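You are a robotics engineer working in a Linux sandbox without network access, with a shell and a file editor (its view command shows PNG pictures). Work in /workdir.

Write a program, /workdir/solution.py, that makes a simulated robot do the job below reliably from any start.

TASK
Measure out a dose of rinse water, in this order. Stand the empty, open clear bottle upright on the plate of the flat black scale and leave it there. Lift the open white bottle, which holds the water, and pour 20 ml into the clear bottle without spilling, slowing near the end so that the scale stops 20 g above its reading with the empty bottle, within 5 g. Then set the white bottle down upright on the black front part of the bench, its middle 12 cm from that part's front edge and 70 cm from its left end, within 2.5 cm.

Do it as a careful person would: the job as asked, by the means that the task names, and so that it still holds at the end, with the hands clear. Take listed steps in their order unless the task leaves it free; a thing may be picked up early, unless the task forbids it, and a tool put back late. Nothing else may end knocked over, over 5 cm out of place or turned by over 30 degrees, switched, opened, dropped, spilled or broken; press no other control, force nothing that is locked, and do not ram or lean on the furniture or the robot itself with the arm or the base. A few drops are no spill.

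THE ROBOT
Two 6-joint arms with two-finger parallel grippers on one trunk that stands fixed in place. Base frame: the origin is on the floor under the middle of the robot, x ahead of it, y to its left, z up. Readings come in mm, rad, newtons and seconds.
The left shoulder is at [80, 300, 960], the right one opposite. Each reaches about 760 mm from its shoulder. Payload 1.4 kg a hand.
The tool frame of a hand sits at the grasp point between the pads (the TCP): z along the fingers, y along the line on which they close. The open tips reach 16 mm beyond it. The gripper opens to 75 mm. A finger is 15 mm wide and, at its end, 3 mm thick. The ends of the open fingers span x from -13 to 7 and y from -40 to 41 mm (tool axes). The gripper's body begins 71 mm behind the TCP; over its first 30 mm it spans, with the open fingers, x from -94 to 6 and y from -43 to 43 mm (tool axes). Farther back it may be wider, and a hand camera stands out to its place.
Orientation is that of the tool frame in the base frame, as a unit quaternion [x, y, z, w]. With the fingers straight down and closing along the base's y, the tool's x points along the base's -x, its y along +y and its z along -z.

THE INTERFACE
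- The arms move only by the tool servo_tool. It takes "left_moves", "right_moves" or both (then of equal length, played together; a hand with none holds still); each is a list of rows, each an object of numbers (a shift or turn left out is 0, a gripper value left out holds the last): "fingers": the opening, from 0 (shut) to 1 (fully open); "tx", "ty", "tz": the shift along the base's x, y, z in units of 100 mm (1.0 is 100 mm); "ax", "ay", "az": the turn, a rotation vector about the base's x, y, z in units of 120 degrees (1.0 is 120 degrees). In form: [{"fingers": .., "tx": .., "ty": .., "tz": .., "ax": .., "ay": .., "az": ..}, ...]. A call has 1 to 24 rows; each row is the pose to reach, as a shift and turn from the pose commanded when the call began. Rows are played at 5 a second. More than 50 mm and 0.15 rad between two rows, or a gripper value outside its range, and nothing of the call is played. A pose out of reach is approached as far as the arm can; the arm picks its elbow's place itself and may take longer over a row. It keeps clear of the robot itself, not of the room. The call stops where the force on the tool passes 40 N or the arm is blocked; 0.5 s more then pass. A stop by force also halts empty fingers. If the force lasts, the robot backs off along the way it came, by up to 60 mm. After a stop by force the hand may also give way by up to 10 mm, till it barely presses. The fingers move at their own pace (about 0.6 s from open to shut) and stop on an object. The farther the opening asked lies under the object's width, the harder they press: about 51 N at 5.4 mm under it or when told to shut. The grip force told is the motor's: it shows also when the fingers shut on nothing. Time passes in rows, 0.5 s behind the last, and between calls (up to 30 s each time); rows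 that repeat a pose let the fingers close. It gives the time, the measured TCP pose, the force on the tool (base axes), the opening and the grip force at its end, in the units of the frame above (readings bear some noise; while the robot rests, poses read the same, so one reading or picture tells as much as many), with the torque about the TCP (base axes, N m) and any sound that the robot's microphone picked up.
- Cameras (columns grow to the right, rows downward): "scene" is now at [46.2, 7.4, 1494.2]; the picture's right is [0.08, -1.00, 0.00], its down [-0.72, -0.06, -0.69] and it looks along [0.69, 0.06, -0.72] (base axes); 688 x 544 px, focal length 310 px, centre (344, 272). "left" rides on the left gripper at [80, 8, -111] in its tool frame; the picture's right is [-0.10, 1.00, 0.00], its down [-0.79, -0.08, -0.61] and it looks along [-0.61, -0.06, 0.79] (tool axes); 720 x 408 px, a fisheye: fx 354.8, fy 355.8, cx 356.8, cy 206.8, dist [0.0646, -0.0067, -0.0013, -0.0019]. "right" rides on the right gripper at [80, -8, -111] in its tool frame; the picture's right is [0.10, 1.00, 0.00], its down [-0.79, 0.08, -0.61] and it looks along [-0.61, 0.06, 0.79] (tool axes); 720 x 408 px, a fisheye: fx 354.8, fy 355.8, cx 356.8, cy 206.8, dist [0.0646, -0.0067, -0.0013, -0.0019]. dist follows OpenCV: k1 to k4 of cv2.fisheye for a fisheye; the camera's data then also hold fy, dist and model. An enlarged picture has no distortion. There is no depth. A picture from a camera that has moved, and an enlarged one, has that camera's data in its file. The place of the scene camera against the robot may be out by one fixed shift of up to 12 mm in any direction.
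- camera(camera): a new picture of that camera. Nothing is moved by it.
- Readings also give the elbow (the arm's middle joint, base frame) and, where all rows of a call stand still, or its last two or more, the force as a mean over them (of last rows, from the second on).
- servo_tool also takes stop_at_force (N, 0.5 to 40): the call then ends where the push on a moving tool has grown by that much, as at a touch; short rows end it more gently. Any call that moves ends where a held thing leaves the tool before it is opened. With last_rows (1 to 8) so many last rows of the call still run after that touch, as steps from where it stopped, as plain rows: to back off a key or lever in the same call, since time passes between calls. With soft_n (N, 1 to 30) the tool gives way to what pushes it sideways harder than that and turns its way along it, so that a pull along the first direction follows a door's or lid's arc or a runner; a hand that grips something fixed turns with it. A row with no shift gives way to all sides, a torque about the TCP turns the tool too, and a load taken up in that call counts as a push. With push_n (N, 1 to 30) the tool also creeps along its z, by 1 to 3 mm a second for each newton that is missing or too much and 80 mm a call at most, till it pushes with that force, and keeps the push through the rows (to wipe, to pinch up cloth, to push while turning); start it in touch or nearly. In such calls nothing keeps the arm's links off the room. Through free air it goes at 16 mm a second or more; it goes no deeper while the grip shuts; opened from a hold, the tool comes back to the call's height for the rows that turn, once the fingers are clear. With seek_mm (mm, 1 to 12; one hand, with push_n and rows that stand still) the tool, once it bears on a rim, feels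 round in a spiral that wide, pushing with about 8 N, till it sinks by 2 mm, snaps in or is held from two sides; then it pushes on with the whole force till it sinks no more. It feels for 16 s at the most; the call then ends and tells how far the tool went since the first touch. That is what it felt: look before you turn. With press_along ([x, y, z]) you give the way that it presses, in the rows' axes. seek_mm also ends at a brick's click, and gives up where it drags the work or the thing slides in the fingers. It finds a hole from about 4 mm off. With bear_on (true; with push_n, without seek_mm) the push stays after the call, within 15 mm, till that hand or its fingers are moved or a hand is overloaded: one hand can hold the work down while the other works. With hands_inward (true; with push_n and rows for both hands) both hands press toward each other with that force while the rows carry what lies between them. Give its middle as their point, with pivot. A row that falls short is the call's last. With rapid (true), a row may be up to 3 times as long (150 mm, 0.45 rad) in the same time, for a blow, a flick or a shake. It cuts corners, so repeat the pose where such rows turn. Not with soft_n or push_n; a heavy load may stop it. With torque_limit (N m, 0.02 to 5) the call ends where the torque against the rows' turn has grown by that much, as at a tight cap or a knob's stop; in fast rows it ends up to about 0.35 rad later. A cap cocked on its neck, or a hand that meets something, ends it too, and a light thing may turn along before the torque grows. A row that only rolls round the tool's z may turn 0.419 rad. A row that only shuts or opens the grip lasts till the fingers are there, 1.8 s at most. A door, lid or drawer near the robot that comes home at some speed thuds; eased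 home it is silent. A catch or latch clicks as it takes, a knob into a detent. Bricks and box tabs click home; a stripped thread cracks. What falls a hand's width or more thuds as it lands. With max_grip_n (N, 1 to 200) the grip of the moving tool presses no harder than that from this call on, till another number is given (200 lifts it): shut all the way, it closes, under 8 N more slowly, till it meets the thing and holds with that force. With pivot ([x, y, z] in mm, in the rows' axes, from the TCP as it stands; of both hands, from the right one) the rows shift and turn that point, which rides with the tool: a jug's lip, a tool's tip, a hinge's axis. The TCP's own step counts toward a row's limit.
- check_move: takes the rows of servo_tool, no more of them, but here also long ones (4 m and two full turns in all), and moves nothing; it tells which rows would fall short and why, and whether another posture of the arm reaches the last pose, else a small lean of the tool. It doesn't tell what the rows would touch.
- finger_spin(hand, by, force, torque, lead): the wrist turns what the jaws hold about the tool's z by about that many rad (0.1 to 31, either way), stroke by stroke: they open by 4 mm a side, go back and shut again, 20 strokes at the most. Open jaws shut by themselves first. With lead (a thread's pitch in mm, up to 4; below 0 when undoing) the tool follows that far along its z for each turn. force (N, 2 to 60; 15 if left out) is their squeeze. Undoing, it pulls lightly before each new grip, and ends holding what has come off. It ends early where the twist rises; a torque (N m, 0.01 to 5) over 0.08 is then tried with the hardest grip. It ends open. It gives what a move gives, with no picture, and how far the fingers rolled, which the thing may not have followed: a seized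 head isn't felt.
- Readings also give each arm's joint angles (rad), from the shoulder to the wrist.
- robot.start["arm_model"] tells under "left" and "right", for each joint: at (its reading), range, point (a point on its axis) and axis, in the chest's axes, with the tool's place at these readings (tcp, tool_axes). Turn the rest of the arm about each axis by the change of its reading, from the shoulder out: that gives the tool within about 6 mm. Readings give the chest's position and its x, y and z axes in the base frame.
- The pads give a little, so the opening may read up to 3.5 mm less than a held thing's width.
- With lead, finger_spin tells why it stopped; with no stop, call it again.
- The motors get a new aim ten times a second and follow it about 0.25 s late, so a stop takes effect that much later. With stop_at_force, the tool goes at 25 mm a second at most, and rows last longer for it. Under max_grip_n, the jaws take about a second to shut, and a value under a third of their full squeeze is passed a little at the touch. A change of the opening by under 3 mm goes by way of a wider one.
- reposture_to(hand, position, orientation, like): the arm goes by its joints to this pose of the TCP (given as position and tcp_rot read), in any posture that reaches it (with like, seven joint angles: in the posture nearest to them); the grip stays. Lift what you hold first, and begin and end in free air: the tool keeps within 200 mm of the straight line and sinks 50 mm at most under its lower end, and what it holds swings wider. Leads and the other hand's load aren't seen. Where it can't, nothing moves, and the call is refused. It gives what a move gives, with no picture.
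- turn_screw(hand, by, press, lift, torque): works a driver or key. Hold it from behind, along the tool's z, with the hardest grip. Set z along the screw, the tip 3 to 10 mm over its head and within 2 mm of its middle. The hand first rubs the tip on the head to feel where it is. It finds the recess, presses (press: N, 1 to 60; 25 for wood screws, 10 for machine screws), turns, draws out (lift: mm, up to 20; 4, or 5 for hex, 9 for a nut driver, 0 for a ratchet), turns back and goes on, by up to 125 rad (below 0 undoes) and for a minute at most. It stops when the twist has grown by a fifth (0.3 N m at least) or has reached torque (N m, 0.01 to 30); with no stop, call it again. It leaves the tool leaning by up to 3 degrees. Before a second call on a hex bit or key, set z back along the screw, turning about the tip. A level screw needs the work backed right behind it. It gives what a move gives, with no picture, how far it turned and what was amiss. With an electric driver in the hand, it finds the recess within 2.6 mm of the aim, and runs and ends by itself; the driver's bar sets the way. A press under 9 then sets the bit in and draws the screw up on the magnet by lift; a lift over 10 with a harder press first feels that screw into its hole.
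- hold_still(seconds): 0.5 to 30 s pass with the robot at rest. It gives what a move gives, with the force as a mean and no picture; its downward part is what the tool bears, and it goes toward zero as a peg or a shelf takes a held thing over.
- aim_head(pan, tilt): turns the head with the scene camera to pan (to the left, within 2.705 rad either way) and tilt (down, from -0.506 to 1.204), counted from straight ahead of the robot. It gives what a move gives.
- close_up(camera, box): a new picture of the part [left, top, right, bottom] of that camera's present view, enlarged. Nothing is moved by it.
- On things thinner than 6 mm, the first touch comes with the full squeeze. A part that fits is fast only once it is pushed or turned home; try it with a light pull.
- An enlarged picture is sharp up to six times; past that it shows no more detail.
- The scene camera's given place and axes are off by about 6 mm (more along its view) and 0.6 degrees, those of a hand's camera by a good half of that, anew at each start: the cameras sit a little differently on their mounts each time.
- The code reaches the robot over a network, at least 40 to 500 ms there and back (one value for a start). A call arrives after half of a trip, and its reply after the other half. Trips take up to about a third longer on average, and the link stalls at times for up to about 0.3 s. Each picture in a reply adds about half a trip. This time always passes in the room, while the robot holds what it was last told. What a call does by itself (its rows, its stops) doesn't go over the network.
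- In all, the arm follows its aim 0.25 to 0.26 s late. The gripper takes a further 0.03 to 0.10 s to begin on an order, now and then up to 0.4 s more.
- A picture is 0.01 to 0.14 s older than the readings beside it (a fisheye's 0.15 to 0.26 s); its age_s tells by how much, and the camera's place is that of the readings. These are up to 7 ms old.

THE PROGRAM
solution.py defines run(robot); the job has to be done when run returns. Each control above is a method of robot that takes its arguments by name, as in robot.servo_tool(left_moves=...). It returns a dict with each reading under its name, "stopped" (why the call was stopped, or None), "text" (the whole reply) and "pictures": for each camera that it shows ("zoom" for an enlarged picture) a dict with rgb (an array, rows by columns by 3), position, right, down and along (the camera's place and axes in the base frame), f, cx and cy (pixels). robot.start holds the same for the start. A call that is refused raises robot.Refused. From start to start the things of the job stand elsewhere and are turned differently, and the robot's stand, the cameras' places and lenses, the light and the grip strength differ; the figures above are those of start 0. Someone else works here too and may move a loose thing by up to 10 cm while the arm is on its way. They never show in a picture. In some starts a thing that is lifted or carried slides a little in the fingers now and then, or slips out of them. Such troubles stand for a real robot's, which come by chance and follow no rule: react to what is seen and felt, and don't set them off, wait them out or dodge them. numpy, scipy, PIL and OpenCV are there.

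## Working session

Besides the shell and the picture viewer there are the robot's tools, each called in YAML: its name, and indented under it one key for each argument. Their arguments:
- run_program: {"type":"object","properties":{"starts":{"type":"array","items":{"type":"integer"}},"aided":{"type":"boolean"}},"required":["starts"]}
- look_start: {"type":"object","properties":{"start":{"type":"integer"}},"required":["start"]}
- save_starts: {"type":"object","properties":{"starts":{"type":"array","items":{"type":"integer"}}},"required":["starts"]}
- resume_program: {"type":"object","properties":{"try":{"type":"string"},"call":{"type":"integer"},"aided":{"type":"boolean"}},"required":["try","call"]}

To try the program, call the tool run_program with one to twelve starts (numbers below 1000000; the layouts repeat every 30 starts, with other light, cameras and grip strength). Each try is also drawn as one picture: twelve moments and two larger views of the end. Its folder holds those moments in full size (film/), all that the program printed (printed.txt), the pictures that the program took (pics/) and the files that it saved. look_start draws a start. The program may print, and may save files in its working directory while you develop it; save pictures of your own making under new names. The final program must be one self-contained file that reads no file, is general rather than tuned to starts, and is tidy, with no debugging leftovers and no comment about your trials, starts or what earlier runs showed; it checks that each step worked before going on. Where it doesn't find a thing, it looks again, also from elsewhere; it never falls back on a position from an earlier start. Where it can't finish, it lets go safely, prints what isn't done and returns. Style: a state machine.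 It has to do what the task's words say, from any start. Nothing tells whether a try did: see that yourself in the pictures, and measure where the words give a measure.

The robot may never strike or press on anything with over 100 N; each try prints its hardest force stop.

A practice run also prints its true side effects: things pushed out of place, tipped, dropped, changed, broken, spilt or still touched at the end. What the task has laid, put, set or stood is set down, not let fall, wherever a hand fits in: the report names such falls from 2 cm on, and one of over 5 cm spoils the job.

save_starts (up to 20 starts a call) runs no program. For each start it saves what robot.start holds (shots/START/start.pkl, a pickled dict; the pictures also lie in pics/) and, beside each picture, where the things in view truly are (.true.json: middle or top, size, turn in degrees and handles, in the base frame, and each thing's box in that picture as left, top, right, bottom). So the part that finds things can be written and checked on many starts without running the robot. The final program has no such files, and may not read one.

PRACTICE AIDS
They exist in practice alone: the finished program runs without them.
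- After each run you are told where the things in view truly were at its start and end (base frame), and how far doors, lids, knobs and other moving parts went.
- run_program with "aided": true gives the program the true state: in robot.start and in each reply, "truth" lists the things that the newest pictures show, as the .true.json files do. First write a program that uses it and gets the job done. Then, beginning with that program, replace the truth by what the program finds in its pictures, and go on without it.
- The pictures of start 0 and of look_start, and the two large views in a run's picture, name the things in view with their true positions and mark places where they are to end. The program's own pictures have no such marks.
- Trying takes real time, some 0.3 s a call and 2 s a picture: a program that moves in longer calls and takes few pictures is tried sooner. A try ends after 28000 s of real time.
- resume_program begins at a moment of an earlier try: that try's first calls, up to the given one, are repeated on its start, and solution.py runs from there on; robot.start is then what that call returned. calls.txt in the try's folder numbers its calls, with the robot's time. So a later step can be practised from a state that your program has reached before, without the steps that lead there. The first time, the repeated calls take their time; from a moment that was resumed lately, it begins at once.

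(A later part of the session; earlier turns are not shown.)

```bash
cd /workdir; cat src/b2_fit.py src/b3_see.py src/c_robot.py
```

```text
# ---------------------------------------------------------------- fitting outlines
#
# An outline is an array of marks. Each mark is a point on an edge and the direction across
# that edge toward its brighter side. A freedom is a way in which the outline may lie off its
# expected place: a shift and a turn about the camera, each as large as is usual.

def edge_image(picture, blur):
    """The sharp part of the brightness slope, measured against the slopes nearby; nought where nothing is seen."""
    seen = picture.seen
    smooth = cv2.GaussianBlur(picture.rgb[..., 1] * seen, None, blur) / (cv2.GaussianBlur(seen, None, blur) + 1e-4)
    slope = np.dstack([cv2.Sobel(smooth, -1, 1, 0), cv2.Sobel(smooth, -1, 0, 1)]) * (seen * blur / 8)[..., None]
    nearby = cv2.GaussianBlur((slope ** 2).sum(axis=2), None, 1.5 * blur)
    edges = (slope - cv2.GaussianBlur(slope, None, 2.5 * blur + 2)) * (1.3 * seen / np.sqrt(nearby + 4.0))[..., None]
    return np.pad(edges[1:-1, 1:-1], ((1, 1), (1, 1), (0, 0)))


def fit_outline(picture, outline, freedoms, coarse, fine):
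    """The turn and shift that lay an outline best on the picture's edges, and how well (about 0 to 1).

    outline(eye) gives the marks as seen from eye. Many guesses are bred side by side while the
    picture's blur goes down from coarse to fine, both in mm at the outline."""
    random = np.random.default_rng(0)
    freedoms, eye = np.array(freedoms), picture.origin
    size = len(freedoms)

    def motions(guesses):
        twists = guesses @ freedoms
        rotations = turn(twists[:, 3:])
        return rotations, eye + np.einsum("nij,nj->ni", rotations, twists[:, :3] - eye)

    def pixels(guesses, points):
        rotations, shifts = motions(guesses)
        return picture.project(points @ rotations.transpose(0, 2, 1) + shifts[:, None])

    def agreement(guesses):
        return np.maximum(np.einsum("nmk,mk->nm", sample(edges, pixels(guesses, points)), across), -0.3)

    def best_of(broods):
        flat = broods.reshape(-1, size)
        merits = (agreement(flat).mean(axis=1) - 0.008 * (flat ** 2).sum(axis=1)).reshape(broods.shape[:2])
        return broods[np.arange(len(broods)), merits.argmax(axis=1)][np.argsort(-merits.max(axis=1))]

    guesses = np.zeros((1, size))
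    for stage, blur in enumerate(np.geomspace(coarse, fine, 5)):
        (rotation,), (shift,) = motions(guesses[:1])
        marks = outline(rotation.T @ (eye - shift))[::3 if stage == 0 else 1]
        points, at = marks[:, 0], pixels(guesses[:1], marks[:, 0])[0]
        across = unit(pixels(guesses[:1], points + 0.1 * marks[:, 1])[0] - at)
        blur = max(0.8, blur * picture.pixels_per_mm(points @ rotation.T + shift))
        edges = edge_image(picture, blur)
        effect = ((pixels(guesses[0] + 0.01 * np.eye(size), points) - at) * across).sum(axis=2) / (0.01 * blur)
        stride = np.linalg.cholesky(np.linalg.inv(effect @ effect.T / len(points) + np.eye(size))).T
        if stage == 0:
            guesses = best_of(random.uniform(-2.2, 2.2, (60, int(np.clip(2 / np.linalg.det(stride), 10, 400)), size)))
        guesses = guesses[:(60, 24, 10, 4, 2)[stage]]
        for scatter in (0.8, 0.5, 0.3) if stage < 4 else np.geomspace(0.6, 0.05, 8):
            steps = random.normal(0, scatter, (len(guesses), size * (4 + 3 * stage), size)) @ stride
            steps[:, 0] = 0
            guesses = best_of(guesses[:, None] + steps)
    (rotation,), (shift,) = motions(guesses[:1])
    at = pixels(guesses[:1], points)[0]
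    in_view = (picture.contains(at) * sample(picture.seen, at)).sum()
    return rotation, shift, float(agreement(guesses[:1]).sum() / max(in_view, 0.3 * len(points)))


def slide(shift):
    return np.concatenate([shift, np.zeros(3)])


def swing(picture, axis, degrees, pivot):
    rotation = axis * np.radians(degrees)
    return np.concatenate([np.cross(rotation, picture.origin - pivot), rotation])


def line_marks(start, end, brighter, count):
    points = np.linspace(start, end, 2 * count + 1)[1::2]
    return np.stack([points, np.broadcast_to(brighter, points.shape)], axis=1)


def around(radius, height, angle):
    return np.column_stack(np.broadcast_arrays(radius * np.cos(angle), radius * np.sin(angle), height))


class Shape:
    """A round thing: its profile as (radius, height) and its bright rings as (inner, outer, height)."""

    def __init__(self, profile, rings, spacing=3.0):
        self.profile, self.rings, self.spacing = np.array(profile, float), rings, spacing
        self.height, self.radius = self.profile[-1, 1], self.profile[:, 0].max()

    def outline(self, foot, up, eye):
        """The marks of the thing's edges, seen from eye."""
        level = (eye - foot) @ up
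        toward = eye - foot - level * up
        distance = np.linalg.norm(toward)

        def spread(low, high, length):
            return np.linspace(low, high, 2 * int(round(length / self.spacing)) + 1)[1::2]

        def grazing(radius, height, lean):
            return np.arccos(np.clip((radius + np.tan(lean) * (height - level)) / distance, -1, 1))

        def arc(radius, height, angle, brighter):
            points = around(radius, height, angle)
            across = unit(np.cross(points - (distance, 0, level), around(1, 0, angle + np.pi / 2)))
            return np.stack([points, across * np.sign((across * brighter).sum(axis=1, keepdims=True))], axis=1)

        steps = np.diff(self.profile, axis=0)
        leans = [-1.57, *np.arctan2(-steps[:, 0], steps[:, 1]), 1.57]
        marks = []
        for corner, step, lean in zip(self.profile, steps, leans[1:]):
            radius, height = spread(corner, corner + step, np.linalg.norm(step)).T
            angle = grazing(radius, height, lean)
            side = np.stack([around(radius, height, angle), -around(np.cos(lean), np.sin(lean), angle)], axis=1)
            marks.append(side[np.abs(np.cos(angle)) < 0.95])
        for (radius, height), below, above in zip(self.profile, leans, leans[1:]):
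            first, last = grazing(radius, height, below), grazing(radius, height, max(above, below))
            angle, lean = spread(first, last, radius * abs(last - first)), (below + above) / 2
            marks.append(arc(radius, height, angle, -around(np.cos(lean), np.sin(lean), angle)))
        for inner, outer, height in self.rings:
            for radius, sign in ((inner, 1), (outer, -1)):
                angle = spread(0, np.pi, 0.6 * np.pi * radius)
                marks.append(arc(radius, height, angle, around(sign, 0, angle)))
        marks = np.concatenate(marks)
        marks = np.concatenate([marks, marks * [1, -1, 1]]) @ [toward / distance, np.cross(up, toward / distance), up]
        marks[:, 0] += foot
        return marks

    def fit(self, picture, foot, up, freedoms, coarse, fine):
        """The foot and the axis that fit the picture best, and how well."""
        rotation, shift, quality = fit_outline(picture, lambda eye: self.outline(foot, up, eye), freedoms, coarse, fine)
        return rotation @ foot + shift, rotation @ up, quality


# ---------------------------------------------------------------- seeing the things

CLEAR_BOTTLE = Shape([(30.2, 0.4), (33.2, 4.7), (33.2, 138.8), (31.5, 147.6), (25.5, 155.4), (12.3, 162.3), (12.3, 179.8)],
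                     [(19.4, 24, 2.5), (29.1, 32.7, 4.8)])
WHITE_BOTTLE = Shape([(31.5, 0), (34.3, 3), (34.3, 104), (28.1, 121.6), (12.5, 133.8), (12.5, 150)], [])
WHITE_MOUTH = Shape([(0, 0)], [(11.4, 12.5, 0)], spacing=0.7)

# An open finger's outline as the hand's camera sees it, and the gripper's body, in tool axes.
FINGER = np.array([(-36, 37.5, -28.8), (-7.6, 37.5, 13), (6, 37.5, 16), (6, 41, 16), (6, 45, -6), (6, 62, -48), (6, 62, -59)])
GRIPPER_BODY = np.array([(6, -62, -59), (6, 62, -59), (6, 62, -110), (6, -62, -110)])


def across_floor(picture, foot, near_far, sideways):
    """The freedoms of a round thing on a level: toward the camera, and round it."""
    reach = (foot - picture.origin) * [1, 1, 0]
    return [slide(near_far * unit(reach)), swing(picture, UP, np.degrees(sideways / np.linalg.norm(reach)), picture.origin)]


def leaning(picture, degrees, pivot):
    return [swing(picture, axis, degrees, pivot) for axis in np.eye(3)[:2]]


def find_bench(picture):
    """The goal on the black front part of the bench, measured from its front edge and left end, or None."""
    middle, left, ahead = np.array([400.0, 0.0, BENCH_Z]), heading(90), heading(0)
    corner, other = middle + BENCH_LENGTH / 2 * left, middle - BENCH_LENGTH / 2 * left
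    marks = np.concatenate([line_marks(corner, other, -ahead, 90), line_marks(corner, corner + 260 * ahead, left, 45),
                            line_marks(other, other + 260 * ahead, -left, 45)])
    freedoms = [slide(70 * ahead), slide(90 * left), slide(8 * UP), swing(picture, UP, 3, middle), *leaning(picture, 0.6, picture.origin)]
    rotation, shift, quality = fit_outline(picture, lambda eye: marks, freedoms, 12, 2)
    goal = rotation @ (corner + GOAL_FROM_FRONT * ahead - GOAL_FROM_LEFT * left) + shift
    return picture.on_level(picture.project(goal), BENCH_Z), quality


def find_fingers(picture, place, axes):
    """How far the open fingers appear off their place in a picture of their camera, or None."""
    marks = []
    for side in (1, -1):
        corners = place + FINGER * [1, side, 1] @ axes.T
        for start, end in zip(corners, corners[1:]):
            outward = side * unit(np.cross(end - start, start - picture.origin))
            marks.append(line_marks(start, end, outward, int(np.linalg.norm(end - start) / 2.2)))
    _, shift, quality = fit_outline(picture, lambda eye: np.concatenate(marks), [slide(4 * a) for a in axes.T], 2, 0.3)
    return shift, quality


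def hide_gripper(picture, place, axes, opening):
    finger = np.vstack([FINGER, (-52, 37.5, -52)]) - (0, (OPEN_WIDTH - opening) / 2, 0)
    for part in (finger, finger * [1, -1, 1], GRIPPER_BODY):
        picture.hide(place + part @ axes.T, 1.0)

# ---------------------------------------------------------------- the robot

class Link:
    """The robot's controls, with the newest readings and the cameras' present views."""

    def __init__(self, robot):
        self.robot = robot
        self.readings = dict(robot.start)
        self.lenses = {name: Picture(data) for name, data in robot.start["pictures"].items()}
        self.arms = {side: Arm(self, side) for side in ("left", "right")}
        self.mounts = {}
        for side, arm in self.arms.items():
            place, axes = arm.pose()
            lens = self.lenses[side]
            self.mounts[side] = (axes.T @ (lens.origin - place), lens.axes @ axes)

    def call(self, control, **arguments):
        reply = getattr(self.robot, control)(**arguments)
        self.readings.update(reply)
        return reply

    def wait(self, seconds):
        self.call("hold_still", seconds=seconds)

    def look(self, camera):
        self.lenses[camera] = self.picture(camera, self.call("camera", camera=camera)["pictures"][camera])
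        return self.lenses[camera]

    def picture(self, camera, data):
        picture = Picture(data)
        if camera in self.arms:
            self.arms[camera].true_up(picture)
        return picture

    def close_up(self, camera, points, margin):
        """An enlarged picture that takes in the points and a margin of so many mm round them."""
        lens = self.lenses[camera]
        if camera in self.arms:
            place, axes = self.arms[camera].pose()
            offset, mounted = self.mounts[camera]
            lens.origin, lens.axes = place + axes @ offset, mounted @ axes.T
        points = np.atleast_2d(points)
        pixels = lens.project(points)
        pad = margin * lens.focal[0] / np.linalg.norm(points - lens.origin, axis=1).min()
        full = np.array([lens.width, lens.height])
        size = np.minimum(np.ptp(pixels, axis=0) + 2 * pad, full)
        low = np.clip((pixels.min(axis=0) + pixels.max(axis=0) - size) / 2, 0, full - size)
        box = [int(v) for v in (*low, *(low + size))]
        return self.picture(camera, self.call("close_up", camera=camera, box=box)["pictures"]["zoom"])


class Arm:
    """One arm. Its soft joints are sent ahead of their goal by their sag and their friction."""

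    STIFFNESS = np.array([80.0, 70.0, 75.0, 10.0, 10.0, 10.0]) * 1000  # N mm per rad
    FRICTION = np.array([0.002, 0.004, 0.003, 0.004, 0.005, 0.005])  # rad, with no torque on the joint
    FRICTION_PER_REACH = np.array([0.0, 0.016, 0.004, 0.0, 0.0, 0.0]) / 1000  # rad per mm
    FRICTION_PER_SAG = np.array([0.0, 0.08, 0.05, 0.06, 0.05, 0.05])
    MAX_ROWS = 24

    def __init__(self, link, side):
        self.link, self.side = link, side
        model = link.readings["arm_model"][side]
        chest = np.array(link.readings["chest position"])
        self.used = [i for i, axis in enumerate(model["axis"]) if np.any(axis)]
        self.points = np.array(model["point"])[self.used] + chest
        self.joint_axes = unit(np.array(model["axis"])[self.used])
        self.zero = np.array(model["at"])[self.used]
        self.limits = np.array(model["range"])[self.used]
        self.tcp = np.array(model["tcp"]) + chest
        self.tool = Rotation.from_matrix(np.array(model["tool_axes"]).T).as_matrix()
        self.skew = np.eye(3)  # how the hand is truly turned against its readings, in its own axes
        self.slip = np.zeros(3)  # how its camera truly lies against the given place, in the same axes
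        self.base = self.points[0]
        self.aim = self.joints()
        self.bias = np.zeros(6)
        self.weight, self.weight_at = 0.0, np.zeros(3)

    def reading(self, name):
        return self.link.readings[f"{self.side}_{name}"]

    def forward(self, q):
        """The tool's place and axes at joint angles q, and its Jacobian."""
        axes, shift, points, spins = np.eye(3), np.zeros(3), [], []
        turns = Rotation.from_rotvec(self.joint_axes * (q - self.zero)[:, None]).as_matrix()
        for point, axis, rotation in zip(self.points, self.joint_axes, turns):
            points.append(axes @ point + shift)
            spins.append(axes @ axis)
            shift = shift + axes @ (point - rotation @ point)
            axes = axes @ rotation
        place = axes @ self.tcp + shift
        jacobian = np.vstack([np.cross(spins, place - np.array(points)).T, np.array(spins).T])
        return place, axes @ self.tool @ self.skew, jacobian

    def inverse(self, place, axes, q):
        """The joint angles near q that come nearest to a pose, and by how many mm they miss it."""
        scale = np.array([1, 1, 1, 200, 200, 200.0])
        low, high = self.limits[:, 0] + 0.04, self.limits[:, 1] - 0.04
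        low[2] = 0.42
        for _ in range(40):
            at, turned, jacobian = self.forward(q)
            miss = np.concatenate([place - at, turn_between(turned, axes)]) * scale
            if np.linalg.norm(miss) < 0.02:
                break
            jacobian = jacobian * scale[:, None]
            step = np.linalg.solve(jacobian.T @ jacobian + 25 * np.eye(6), jacobian.T @ miss)
            q = np.clip(q + step / max(1.0, np.abs(step).max() / 0.3), low, high)
        return q, np.linalg.norm(miss)

    def reaches(self, place, axes):
        return self.inverse(place, axes, np.array([0.0, 0.3, 1.9, 0.0, 1.57, 0.0]))[1] < 1.0

    def joints(self):
        """The joint angles, sharpened by the finer reading of the tool's place."""
        q = np.array(self.reading("joint angles"))[self.used]
        place, _, jacobian = self.forward(q)
        return q + np.linalg.pinv(jacobian[:3], rcond=0.1) @ (self.reading("position") - place)

    def pose(self):
        return self.forward(self.joints())[:2]

    def correct(self, rotation):
        """Take note that the hand is truly turned so much from where it was believed to be."""
        axes = self.pose()[1]
        self.skew = self.skew @ axes.T @ rotation @ axes

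    def true_up(self, picture):
        """Put a picture of this hand's camera where that camera truly is."""
        place, axes = self.pose()
        rotation = axes @ self.skew @ axes.T
        picture.origin = place + rotation @ (picture.origin - place) + axes @ self.slip
        picture.axes = picture.axes @ rotation.T

    def give(self, q, weight):
        """How far the joints sag under a held weight, and half the width of their friction band."""
        place, axes, jacobian = self.forward(q)
        force = weight * UP
        sag = jacobian.T @ np.concatenate([force, np.cross(axes @ self.weight_at, force)]) / self.STIFFNESS
        reach = np.linalg.norm((place - self.base)[:2])
        return sag, self.FRICTION + self.FRICTION_PER_REACH * reach + self.FRICTION_PER_SAG * np.abs(sag)

    def follow(self, poses, weight=None, **options):
        """Take the tool through poses, one a row, while the held weight changes to the given one."""
        weights = np.linspace(self.weight, self.weight if weight is None else weight, len(poses) + 1)[1:]
        first = before = q = self.joints()
        sag, band = self.give(q, self.weight)
        play = np.clip(self.aim - q - sag - self.bias, -band, band)
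        aims = []
        for (place, axes), held in zip(poses, weights):
            goal, miss = self.inverse(place, axes, q)
            if miss > 15:
                raise Trouble(f"the {self.side} arm cannot reach {np.round(place)}")
            sag, band = self.give(goal, held)
            play = np.clip(play + 4 * (goal - q), -band, band)
            aims.append(goal + sag + self.bias + play)
            before, q = (q, goal) if np.abs(goal - q).max() > 1e-4 else (before, goal)
        reply = self.send(aims, **options)
        self.weight = weights[-1]
        self.learn(first, np.sign(q - before))
        return reply

    def send(self, aims, fingers=None, **options):
        """Send joint aims as rows of servo_tool, split up where a row would be too long."""
        steps, last = [], self.aim
        for aim in aims:
            (a, a_axes, _), (b, b_axes, _) = self.forward(last), self.forward(aim)
            parts = int(max(np.linalg.norm(b - a) / 46, np.linalg.norm(turn_between(a_axes, b_axes)) / 0.14)) + 1
            steps += list(np.linspace(last, aim, parts + 1)[1:])
            last = aim
        for start in range(0, len(steps), self.MAX_ROWS):
            origin, origin_axes, _ = self.forward(self.aim)
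            rows = []
            for self.aim in steps[start:start + self.MAX_ROWS]:
                place, axes, _ = self.forward(self.aim)
                values = [*(place - origin) / 100, *turn_between(origin_axes, axes) / np.radians(120)]
                row = dict(zip(("tx", "ty", "tz", "ax", "ay", "az"), map(float, values)))
                rows.append(row if fingers is None else {**row, "fingers": fingers})
            reply = self.link.call("servo_tool", **{f"{self.side}_moves": rows}, **options)
            if reply["stopped"]:
                self.aim, self.bias = self.joints(), np.zeros(6)
                break
        return reply

    def learn(self, first, way):
        """Shift the friction band so that it fits where the joints have come to rest."""
        q = self.joints()
        sag, band = self.give(q, self.weight)
        lead = self.aim - q - sag
        ran = (q - first) * way > 0.008
        self.bias = np.where(ran, (self.bias + lead - way * band) / 2, self.bias)
        self.bias = np.clip(self.bias, lead - band, lead + band)

    def move(self, place, axes, speed=120.0, spin=0.5, **options):
        """Go straight to a pose at so many mm and rad a second, starting and ending gently."""
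        start, start_axes = self.pose()
        rotation = turn_between(start_axes, axes)
        rows = int(5 * max(np.linalg.norm(place - start) / speed, np.linalg.norm(rotation) / spin)) + 1
        t = np.arange(1, rows + 1) / rows
        shares = t - 0.6 * np.sin(2 * np.pi * t) / (2 * np.pi)
        return self.follow([(start + s * (place - start), turn(s * rotation) @ start_axes) for s in shares], **options)

    def settle(self, place, axes, within, **options):
        """Go to a pose and correct until the readings are within so many mm of it."""
        for _ in range(4):
            reply = self.move(place, axes, **options)
            if reply["stopped"] or np.linalg.norm(self.pose()[0] - place) <= within:
                break
        return reply

    def grip(self, fingers, **options):
        """Work the fingers while the arm stands still."""
        return self.send([self.aim] * 5, fingers=fingers, **options)
```

```bash
cd /workdir; cat dev/x_job1.py; cat dev/mock.py; cat dev/V.py dev/logs.py
```

```text
# ---- aided experiment: truth steers, the pictures of the final program are taken and kept
import pickle, time
np.set_printoptions(precision=1,suppress=True,linewidth=200)
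class B:
    def __init__(s,**k): s.__dict__.update(k)
CLEAR=B(name='clear spray bottle',side='left',height=181,grip=110,pitch=35,squeeze=20,weight=0.37,short=0)
WHITE=B(name='alcohol refill bottle',side='right',height=150,grip=76,pitch=18,squeeze=35,weight=2.85,short=4)
A,TWIST,WATCH=38,27,-35
class Logged:
    def __init__(s,robot):
        s.r=robot; s.start=robot.start; s.Refused=robot.Refused; s.T={}; s.log=[]; s.tag=''; s.note('start',{},robot.start,0)
    def note(s,name,k,r,dt):
        for t in r.get('truth',[]): s.T[t['name']]=t
        d={a:v for a,v in r.items() if a not in('pictures','text','truth')}
        d['truth']={t['name']:t for t in r.get('truth',[]) if 'bottle' in t['name'] or 'scale' in t['name'] or 'bench' in t['name']}
        d['pics']={c:{**p,'rgb':cv2.imencode('.png',np.ascontiguousarray(p['rgb'][:,:,::-1]))[1].tobytes()} for c,p in r.get('pictures',{}).items()}
        with open('log.pkl','ab') as f: pickle.dump(dict(name=name,args=k,reply=d,dt=dt,tag=s.tag),f)
        odd=[(a,v) for a,v in r.items() if a not in s.start and v!='' and not any(w in a for w in('joints allow','mean force','truth'))]
        if r.get('stopped') or odd: print('   !!',name,r.get('stopped'),odd)
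    def __getattr__(s,name):
        def f(**k):
            t=time.time(); r=getattr(s.r,name)(**k); s.note(name,k,r,time.time()-t); return r
        return f
def run(robot):
    try: job(robot)
    except Exception:
        import traceback; print(traceback.format_exc())
def job(robot):
    R=Logged(robot); L=Link(R); left,right=L.arms['left'],L.arms['right']; t0=time.time()
    def go(arm,p,ax,tag,within=None,**k):
        while not arm.reaches(p,ax) and p[2]<900: p=p+5*UP
        R.tag=tag; arm.settle(p,ax,within,**k) if within else arm.move(p,ax,**k)
        q,Q=arm.pose(); print(f"{L.readings['clock']:6.1f} {time.time()-t0:5.0f}",tag,q,'err',q-p,'rot',np.degrees(turn_between(ax,Q)),'bias',arm.bias*1000,'w',arm.reading('gripper_width'),arm.reading('grasp_force'))
    def foot(b):
        t=R.T[b.name]; return np.array([*t['centre'][:2],t['foot_top_z'][0]])
    def tr(b):
        t=R.T[b.name]; print('        truth',b.side,t['centre'],'tilt',t['tilt'],t['foot_top_z'])
    def park(arm):
        a=35 if arm.side=='left' else -35
        go(arm,(arm.base+290*heading(a))*[1,1,0]+1000*UP,hand_axes(a,35),'park',speed=200,spin=.7)
    def zoom(cam,f,b,margin,tag):
        R.tag=tag; return L.close_up(cam,[f,f+b.height*UP],margin)
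    disp=[None]
    def grams():
        R.tag='display'; p=L.close_up('scene',disp[0][0],70); d=find_display(p,disp[0][0],(55,70),.5)
        if d is None: return None
        disp[0]=d; return read_display(p,*d)
    park(left); park(right); L.call('aim_head',pan=0.0,tilt=0.9)
    R.tag='survey'; p=L.look('scene'); disp[0]=find_display(p,[550,0],(250,400),1.); print('display',disp[0],grams())
    R.tag='survey left'; L.close_up('scene',[[380,100,760],[720,440,940]],30)
    R.tag='survey right'; L.close_up('scene',[[420,0,760],[760,-320,910]],30)
    def take(b):
        arm=L.arms[b.side]
        for attempt in range(3):
            f=foot(b); az=bearing(f-arm.base); ax=hand_axes(az,b.pitch)
            go(arm,f+(b.grip+55)*UP-150*heading(az),hand_axes(az,b.pitch+10),'far',speed=200)
            R.tag='far'; L.look(b.side); tr(b)
            for s in(120,55,0):
                if np.linalg.norm(foot(b)-f)>8: print('MOVED',f,foot(b)); break
                go(arm,f+b.grip*UP-max(s,b.short)*heading(az),ax,f's{s}',within=1.5,speed=80)
                R.tag=f's{s}'; L.look(b.side); tr(b)
            else: break
        arm.grip(0.0,max_grip_n=b.squeeze); R.tag='gripped'; L.look(b.side); tr(b)
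        p,Q=arm.pose(); f=foot(b); b.foot=Q.T@(f-p); b.up=Q.T@UP; b.axes=Q; b.az=az; arm.weight_at=b.foot+60*b.up
        print('   foot in hand',f-p,arm.reading('gripper_width'))
        arm.follow([(p+UP*z,Q) for z in(0,1,2,3)],weight=b.weight)
        go(arm,p+45*UP,Q,'lift',speed=60); R.tag='lifted'; L.look(b.side); tr(b)
        return p
    def put(b,spot,az,scale):
        arm=L.arms[b.side]; ax=turn(UP*np.radians(az-b.az))@b.axes; p=spot-ax@b.foot
        go(arm,p+27*UP,ax,'over',within=3,speed=100); R.tag='over'; L.look(b.side); tr(b)
        go(arm,p+4*UP,ax,'near',speed=30)
        for d in(-3,-7,-11):
            go(arm,p+d*UP,ax,'down',speed=15,weight=0.0); tr(b)
            if not scale: break
            g=grams(); print('   grams',g)
            if g: break
        arm.grip(1.0); R.tag='opened'; L.look(b.side); tr(b)
        q=arm.pose()[0]
        go(arm,q-50*heading(az)+25*UP,ax,'back',speed=50); tr(b)
    take(CLEAR)
    R.tag='scene holding'; L.look('scene')
    pan=np.array(R.T['parcel scale pan']['top'])
    put(CLEAR,pan+[-18,-15,0],WATCH,True)
    f=foot(CLEAR); M=f+181*UP
    go(left,M-40*UP-125*heading(WATCH),hand_axes(WATCH,42),'watch')
    R.tag='watch'; L.look('left'); zoom('left',f,CLEAR,45,'watch zoom'); tr(CLEAR); zoom('scene',f,CLEAR,60,'scene clear')
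    tare=grams(); print('tare',tare)
    home=take(WHITE); b=WHITE
    f=foot(CLEAR); M=f+181*UP
    toward=heading(A+90); mouth_t=b.foot+150*b.up; corr=np.zeros(3)
    def pose(tilt,short,over):
        lean=turn(-np.radians(tilt)*heading(A))
        ax=lean@turn(UP*np.radians(np.interp(tilt,[0,30,55,67],[bearing(M-right.base)-6-A,3,19,TWIST])+A-b.az))@b.axes
        return M+over*UP-short*toward-ax@mouth_t-11*lean@toward-corr,ax
    def meas():
        t=R.T[b.name]; q,Q=right.pose(); u=Q@b.up; hz=unit(u*[1,1,0]); tl=np.radians(t['tilt'])
        mo=np.array(t['centre'])+75*(hz*np.sin(tl)+UP*np.cos(tl)); lip=mo+11*(hz*np.cos(tl)-UP*np.sin(tl)); M2=foot(CLEAR)+181*UP
        print('        read tilt %.2f'%np.degrees(np.arccos(u[2])),'true',t['tilt'],'lip u,v,z',np.array([(lip-M2)@toward,(lip-M2)@heading(A),(lip-M2)[2]]),'corr',mo-(q+Q@mouth_t),R.T[CLEAR.name]['centre'])
        return mo-(q+Q@mouth_t)
    def lipzoom(tag):
        R.tag=tag; q,Q=right.pose(); L.close_up('left',[M-10*UP,q+Q@mouth_t+corr],25)
    go(right,*pose(0,105,30),'stage',speed=100)
    go(right,*pose(30,60,50),'t30',speed=60,spin=.3)
    go(right,*pose(55,20,42),'t55',speed=60,spin=.25); lipzoom('lip'); corr=meas(); zoom('left',f,CLEAR,45,'watch zoom'); print('g',grams())
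    go(right,*pose(62,4,26),'t62',speed=30,spin=.15); lipzoom('lip'); corr=meas(); print('g',grams())
    go(right,*pose(67,SHORT,17),'t67',speed=20,spin=.1); lipzoom('lip'); corr=meas(); print('g',grams())
    tilt=67; last=(L.readings['clock'],0); flowing=False; got=0; n=0
    while got<17 and tilt<92 and n<70:
        n+=1
        if not flowing: tilt+=1.5 if tilt<72 else 0.5; go(right,*pose(tilt,SHORT,np.interp(tilt,[67,74],[17,OVER])),f't{tilt}',speed=20,spin=.1)
        else: L.wait(.5)
        g=grams(); now=L.readings['clock']; c=meas()
        if tilt<74: corr=c
        if g is None: print('unread'); continue
        flowing=g-tare>got and g-tare>1; got=max(got,g-tare); print(f'{now:6.1f}   GRAMS',g-tare)
        if n%3==0 or flowing and n%2==0: lipzoom('lip')
    go(right,*pose(tilt-6,SHORT,OVER+3),'cut',speed=40,spin=.5); print('GRAMS',grams(),tare); lipzoom('lip cut')
    for i in range(2): L.wait(1.); print('GRAMS',grams())
    go(right,*pose(55,10,35),'t55',speed=40,spin=.25)
    go(right,*pose(30,60,50),'t30',speed=60,spin=.3)
    go(right,*pose(0,105,30),'stage',speed=60,spin=.3); zoom('left',f,CLEAR,45,'watch zoom'); print('GRAMS',grams())
    t=R.T['repair bench']['top']; goal=np.array([t[0]-330,t[1]-100,760.]); az=bearing(goal-right.base)
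    go(right,goal+(b.grip+80)*UP,turn(UP*np.radians(az-b.az))@b.axes,'carry',speed=100)
    put(WHITE,goal,az,False)
    go(right,right.pose()[0]-70*heading(az)+60*UP,hand_axes(az,25),'away'); park(right); park(left)
    R.tag='end'; L.look('scene'); zoom('scene',goal,WHITE,80,'end white'); print('GRAMS',grams()); tr(WHITE); print('goal',goal)
SHORT,OVER=0,8
import sys,pickle,json,numpy as np,os,io,contextlib
sys.path.insert(0,'/workdir/dev')
from kin import fk,ik
import kin
from scipy.spatial.transform import Rotation as Rot
class Mock:
    class Refused(Exception): pass
    def __init__(s,n):
        s.start=pickle.load(open(f'/workdir/shots/{n}/start.pkl','rb')); s.T={}
        for t in json.load(open(f'/workdir/shots/{n}/pics/000_scene.true.json'))['things']: s.T[t['name']]=t
        s.start['truth']=list(s.T.values()); s.AM=s.start['arm_model']; s.clock=0; s.held={}; s.worst={}
        s.q={h:np.array(s.start[h+'_joint angles'])[kin.IDX] for h in('left','right')}; s.w={'left':75,'right':75}
    def rep(s,**k):
        r=dict(stopped=None,clock=s.clock,pictures={},**k)
        for h in s.q:
            p,R=fk(h,s.q[h],AM=s.AM); q=s.q[h]
            r.update({h+'_position':p,h+'_joint angles':list(np.insert(q,2,0)),h+'_gripper_width':s.w[h],h+'_grasp_force':0})
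            if h in s.held:
                n,c,u=s.held[h]; t=dict(s.T[n]); t['centre']=list(p+R@c); t['tilt']=np.degrees(np.arccos(min(1,(R@u)[2]))); t['foot_top_z']=[t['centre'][2]-t['size'][2]/2,0]; s.T[n]=t
        r['truth']=list(s.T.values()); return r
    def servo_tool(s,left_moves=None,right_moves=None,**k):
        for h,rows in(('left',left_moves),('right',right_moves)):
            if not rows: continue
            assert 1<=len(rows)<=24
            p,R=fk(h,s.q[h],AM=s.AM); a,A=p,R; kin.AM.update(s.AM)
            for r in rows:
                b=p+100*np.array([r.get(x,0) for x in('tx','ty','tz')]); Bm=Rot.from_rotvec(np.radians(120)*np.array([r.get(x,0) for x in('ax','ay','az')])).as_matrix()@R
                assert np.linalg.norm(b-a)<50 and Rot.from_matrix(Bm@A.T).magnitude()<.15
                a,A=b,Bm
            s.q[h],e=ik(h,a,A,s.q[h]); s.clock+=.2*len(rows)+.5
            if e>1: print('MOCK out of reach',e)
            s.worst[h]=min(s.worst.get(h,9),s.q[h][2])
            f=rows[-1].get('fingers')
            if f==0:
                n='clear spray bottle' if h=='left' else 'alcohol refill bottle'; s.w[h]=66; s.held[h]=(n,A.T@(s.T[n]['centre']-a),A.T@[0,0,1.])
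            elif f==1: s.w[h]=75; s.held.pop(h,None)
        return s.rep()
    def hold_still(s,seconds): s.clock+=seconds; return s.rep()
    def aim_head(s,**k): return s.rep()
    def camera(s,camera): r=s.rep(); r['pictures']={camera:s.start['pictures'][camera]}; return r
    def close_up(s,camera,box):
        H,W=s.start['pictures'][camera]['rgb'].shape[:2]; assert 0<=box[0]<box[2]<=W and 0<=box[1]<box[3]<=H,box
        r=s.rep(); r['pictures']={'zoom':s.start['pictures'][camera]}; return r
if __name__=='__main__':
    os.makedirs('/tmp/m',exist_ok=True); os.chdir('/tmp/m')
    for n in map(int,sys.argv[1:]):
        if os.path.exists('log.pkl'): os.remove('log.pkl')
        g={}; exec(open('/workdir/solution.py').read(),g); m=Mock(n); g['read_display']=lambda *a:38+int(max(0,m.T['alcohol refill bottle']['tilt']-76)*8)
        g['Logged'].note=lambda s,name,k,r,dt:s.T.update({t['name']:t for t in r['truth']})
        out=io.StringIO()
        try:
            with contextlib.redirect_stdout(out): g.get('job',g['run'])(m)
            print(n,'ok',m.worst,m.clock)
        except Exception as e:
            print(n,'FAIL',repr(e),out.getvalue().splitlines()[-1:])
            if len(sys.argv)==2: raise
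        if len(sys.argv)==2: print(out.getvalue())
import sys,time,json,pickle; sys.path.insert(0,'/workdir/dev')
for f in ('a_base','b1_scale','b2_fit'): exec(open(f'/workdir/src/{f}.py').read())
import os
for f in ('b3_see',):
    if os.path.exists(f'/workdir/src/{f}.py'): exec(open(f'/workdir/src/{f}.py').read())
from logs import *; from mont import mont
np.set_printoptions(precision=1,suppress=True,linewidth=200)
CLEAR,WHITE=CLEAR_BOTTLE,WHITE_BOTTLE
NAME={id(CLEAR):'clear spray bottle',id(WHITE):'alcohol refill bottle'}
def tfoot(e,b):
    t=e['T'][NAME[id(b)]]; return np.array([*t['centre'][:2],t['foot_top_z'][0]])
def toolpose(e,h):
    S=e['state']; return np.array(S[h+'_position']), Rotation.from_quat(S[h+'_tcp_rot']).as_matrix()
def toolpic(e,h):
    p=Picture(pic(e)); P,R=toolpose(e,h)
    p.origin=R.T@(p.origin-P); p.axes=p.axes@R; return p
def draw(p,marks,k=1,im=None,col=(0,255,0),gamma=1):
    if im is None:
        im=cv2.resize(np.ascontiguousarray(p.rgb[:,:,::-1]),None,fx=k,fy=k,interpolation=cv2.INTER_CUBIC); im=(255*(im/255)**gamma).astype(np.uint8)
    a=(p.project(marks[:,0])+.5)*k-.5; d=unit(p.project(marks[:,0]+.1*marks[:,1])-p.project(marks[:,0]))
    for q,v in zip(a,d):
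        if np.abs(q).max()<5000:
            cv2.circle(im,tuple(np.round(q*16).astype(int)),20,col,-1,cv2.LINE_AA,4)
    return im
def moved(marks,R,t):
    m=marks@R.T; m[:,0]+=t; return m
def free5(p,foot,pivot,xy,z,deg):
    r=unit((foot-p.origin)*[1,1,0]); s=np.cross(UP,r); d=np.linalg.norm((foot-p.origin)[:2])
    return [slide(xy*r),swing(p,UP,np.degrees(xy/d),p.origin),slide(z*UP),swing(p,r,deg,pivot),swing(p,s,deg,pivot)]
import pickle,cv2,numpy as np
def read(run):
    out=[]
    with open(f'/workdir/runs/{run}/log.pkl','rb') as f:
        while True:
            try: out.append(pickle.load(f))
            except EOFError: break
    st={}; T={}
    for i,e in enumerate(out):
        st={**st,**e['reply']}; T={**T,**e['reply'].get('truth',{})}; e['state']=st; e['T']=T; e['i']=i
    return out
def pic(e,c=None):
    P=e['reply']['pics']; p=dict(P[c] if c else list(P.values())[0]); p['rgb']=cv2.imdecode(np.frombuffer(p['rgb'],np.uint8),1)[:,:,::-1].copy(); return p
def pics(log,*tags): return [e for e in log[1:] if e['reply']['pics'] and (not tags or e['tag'] in tags)]
```

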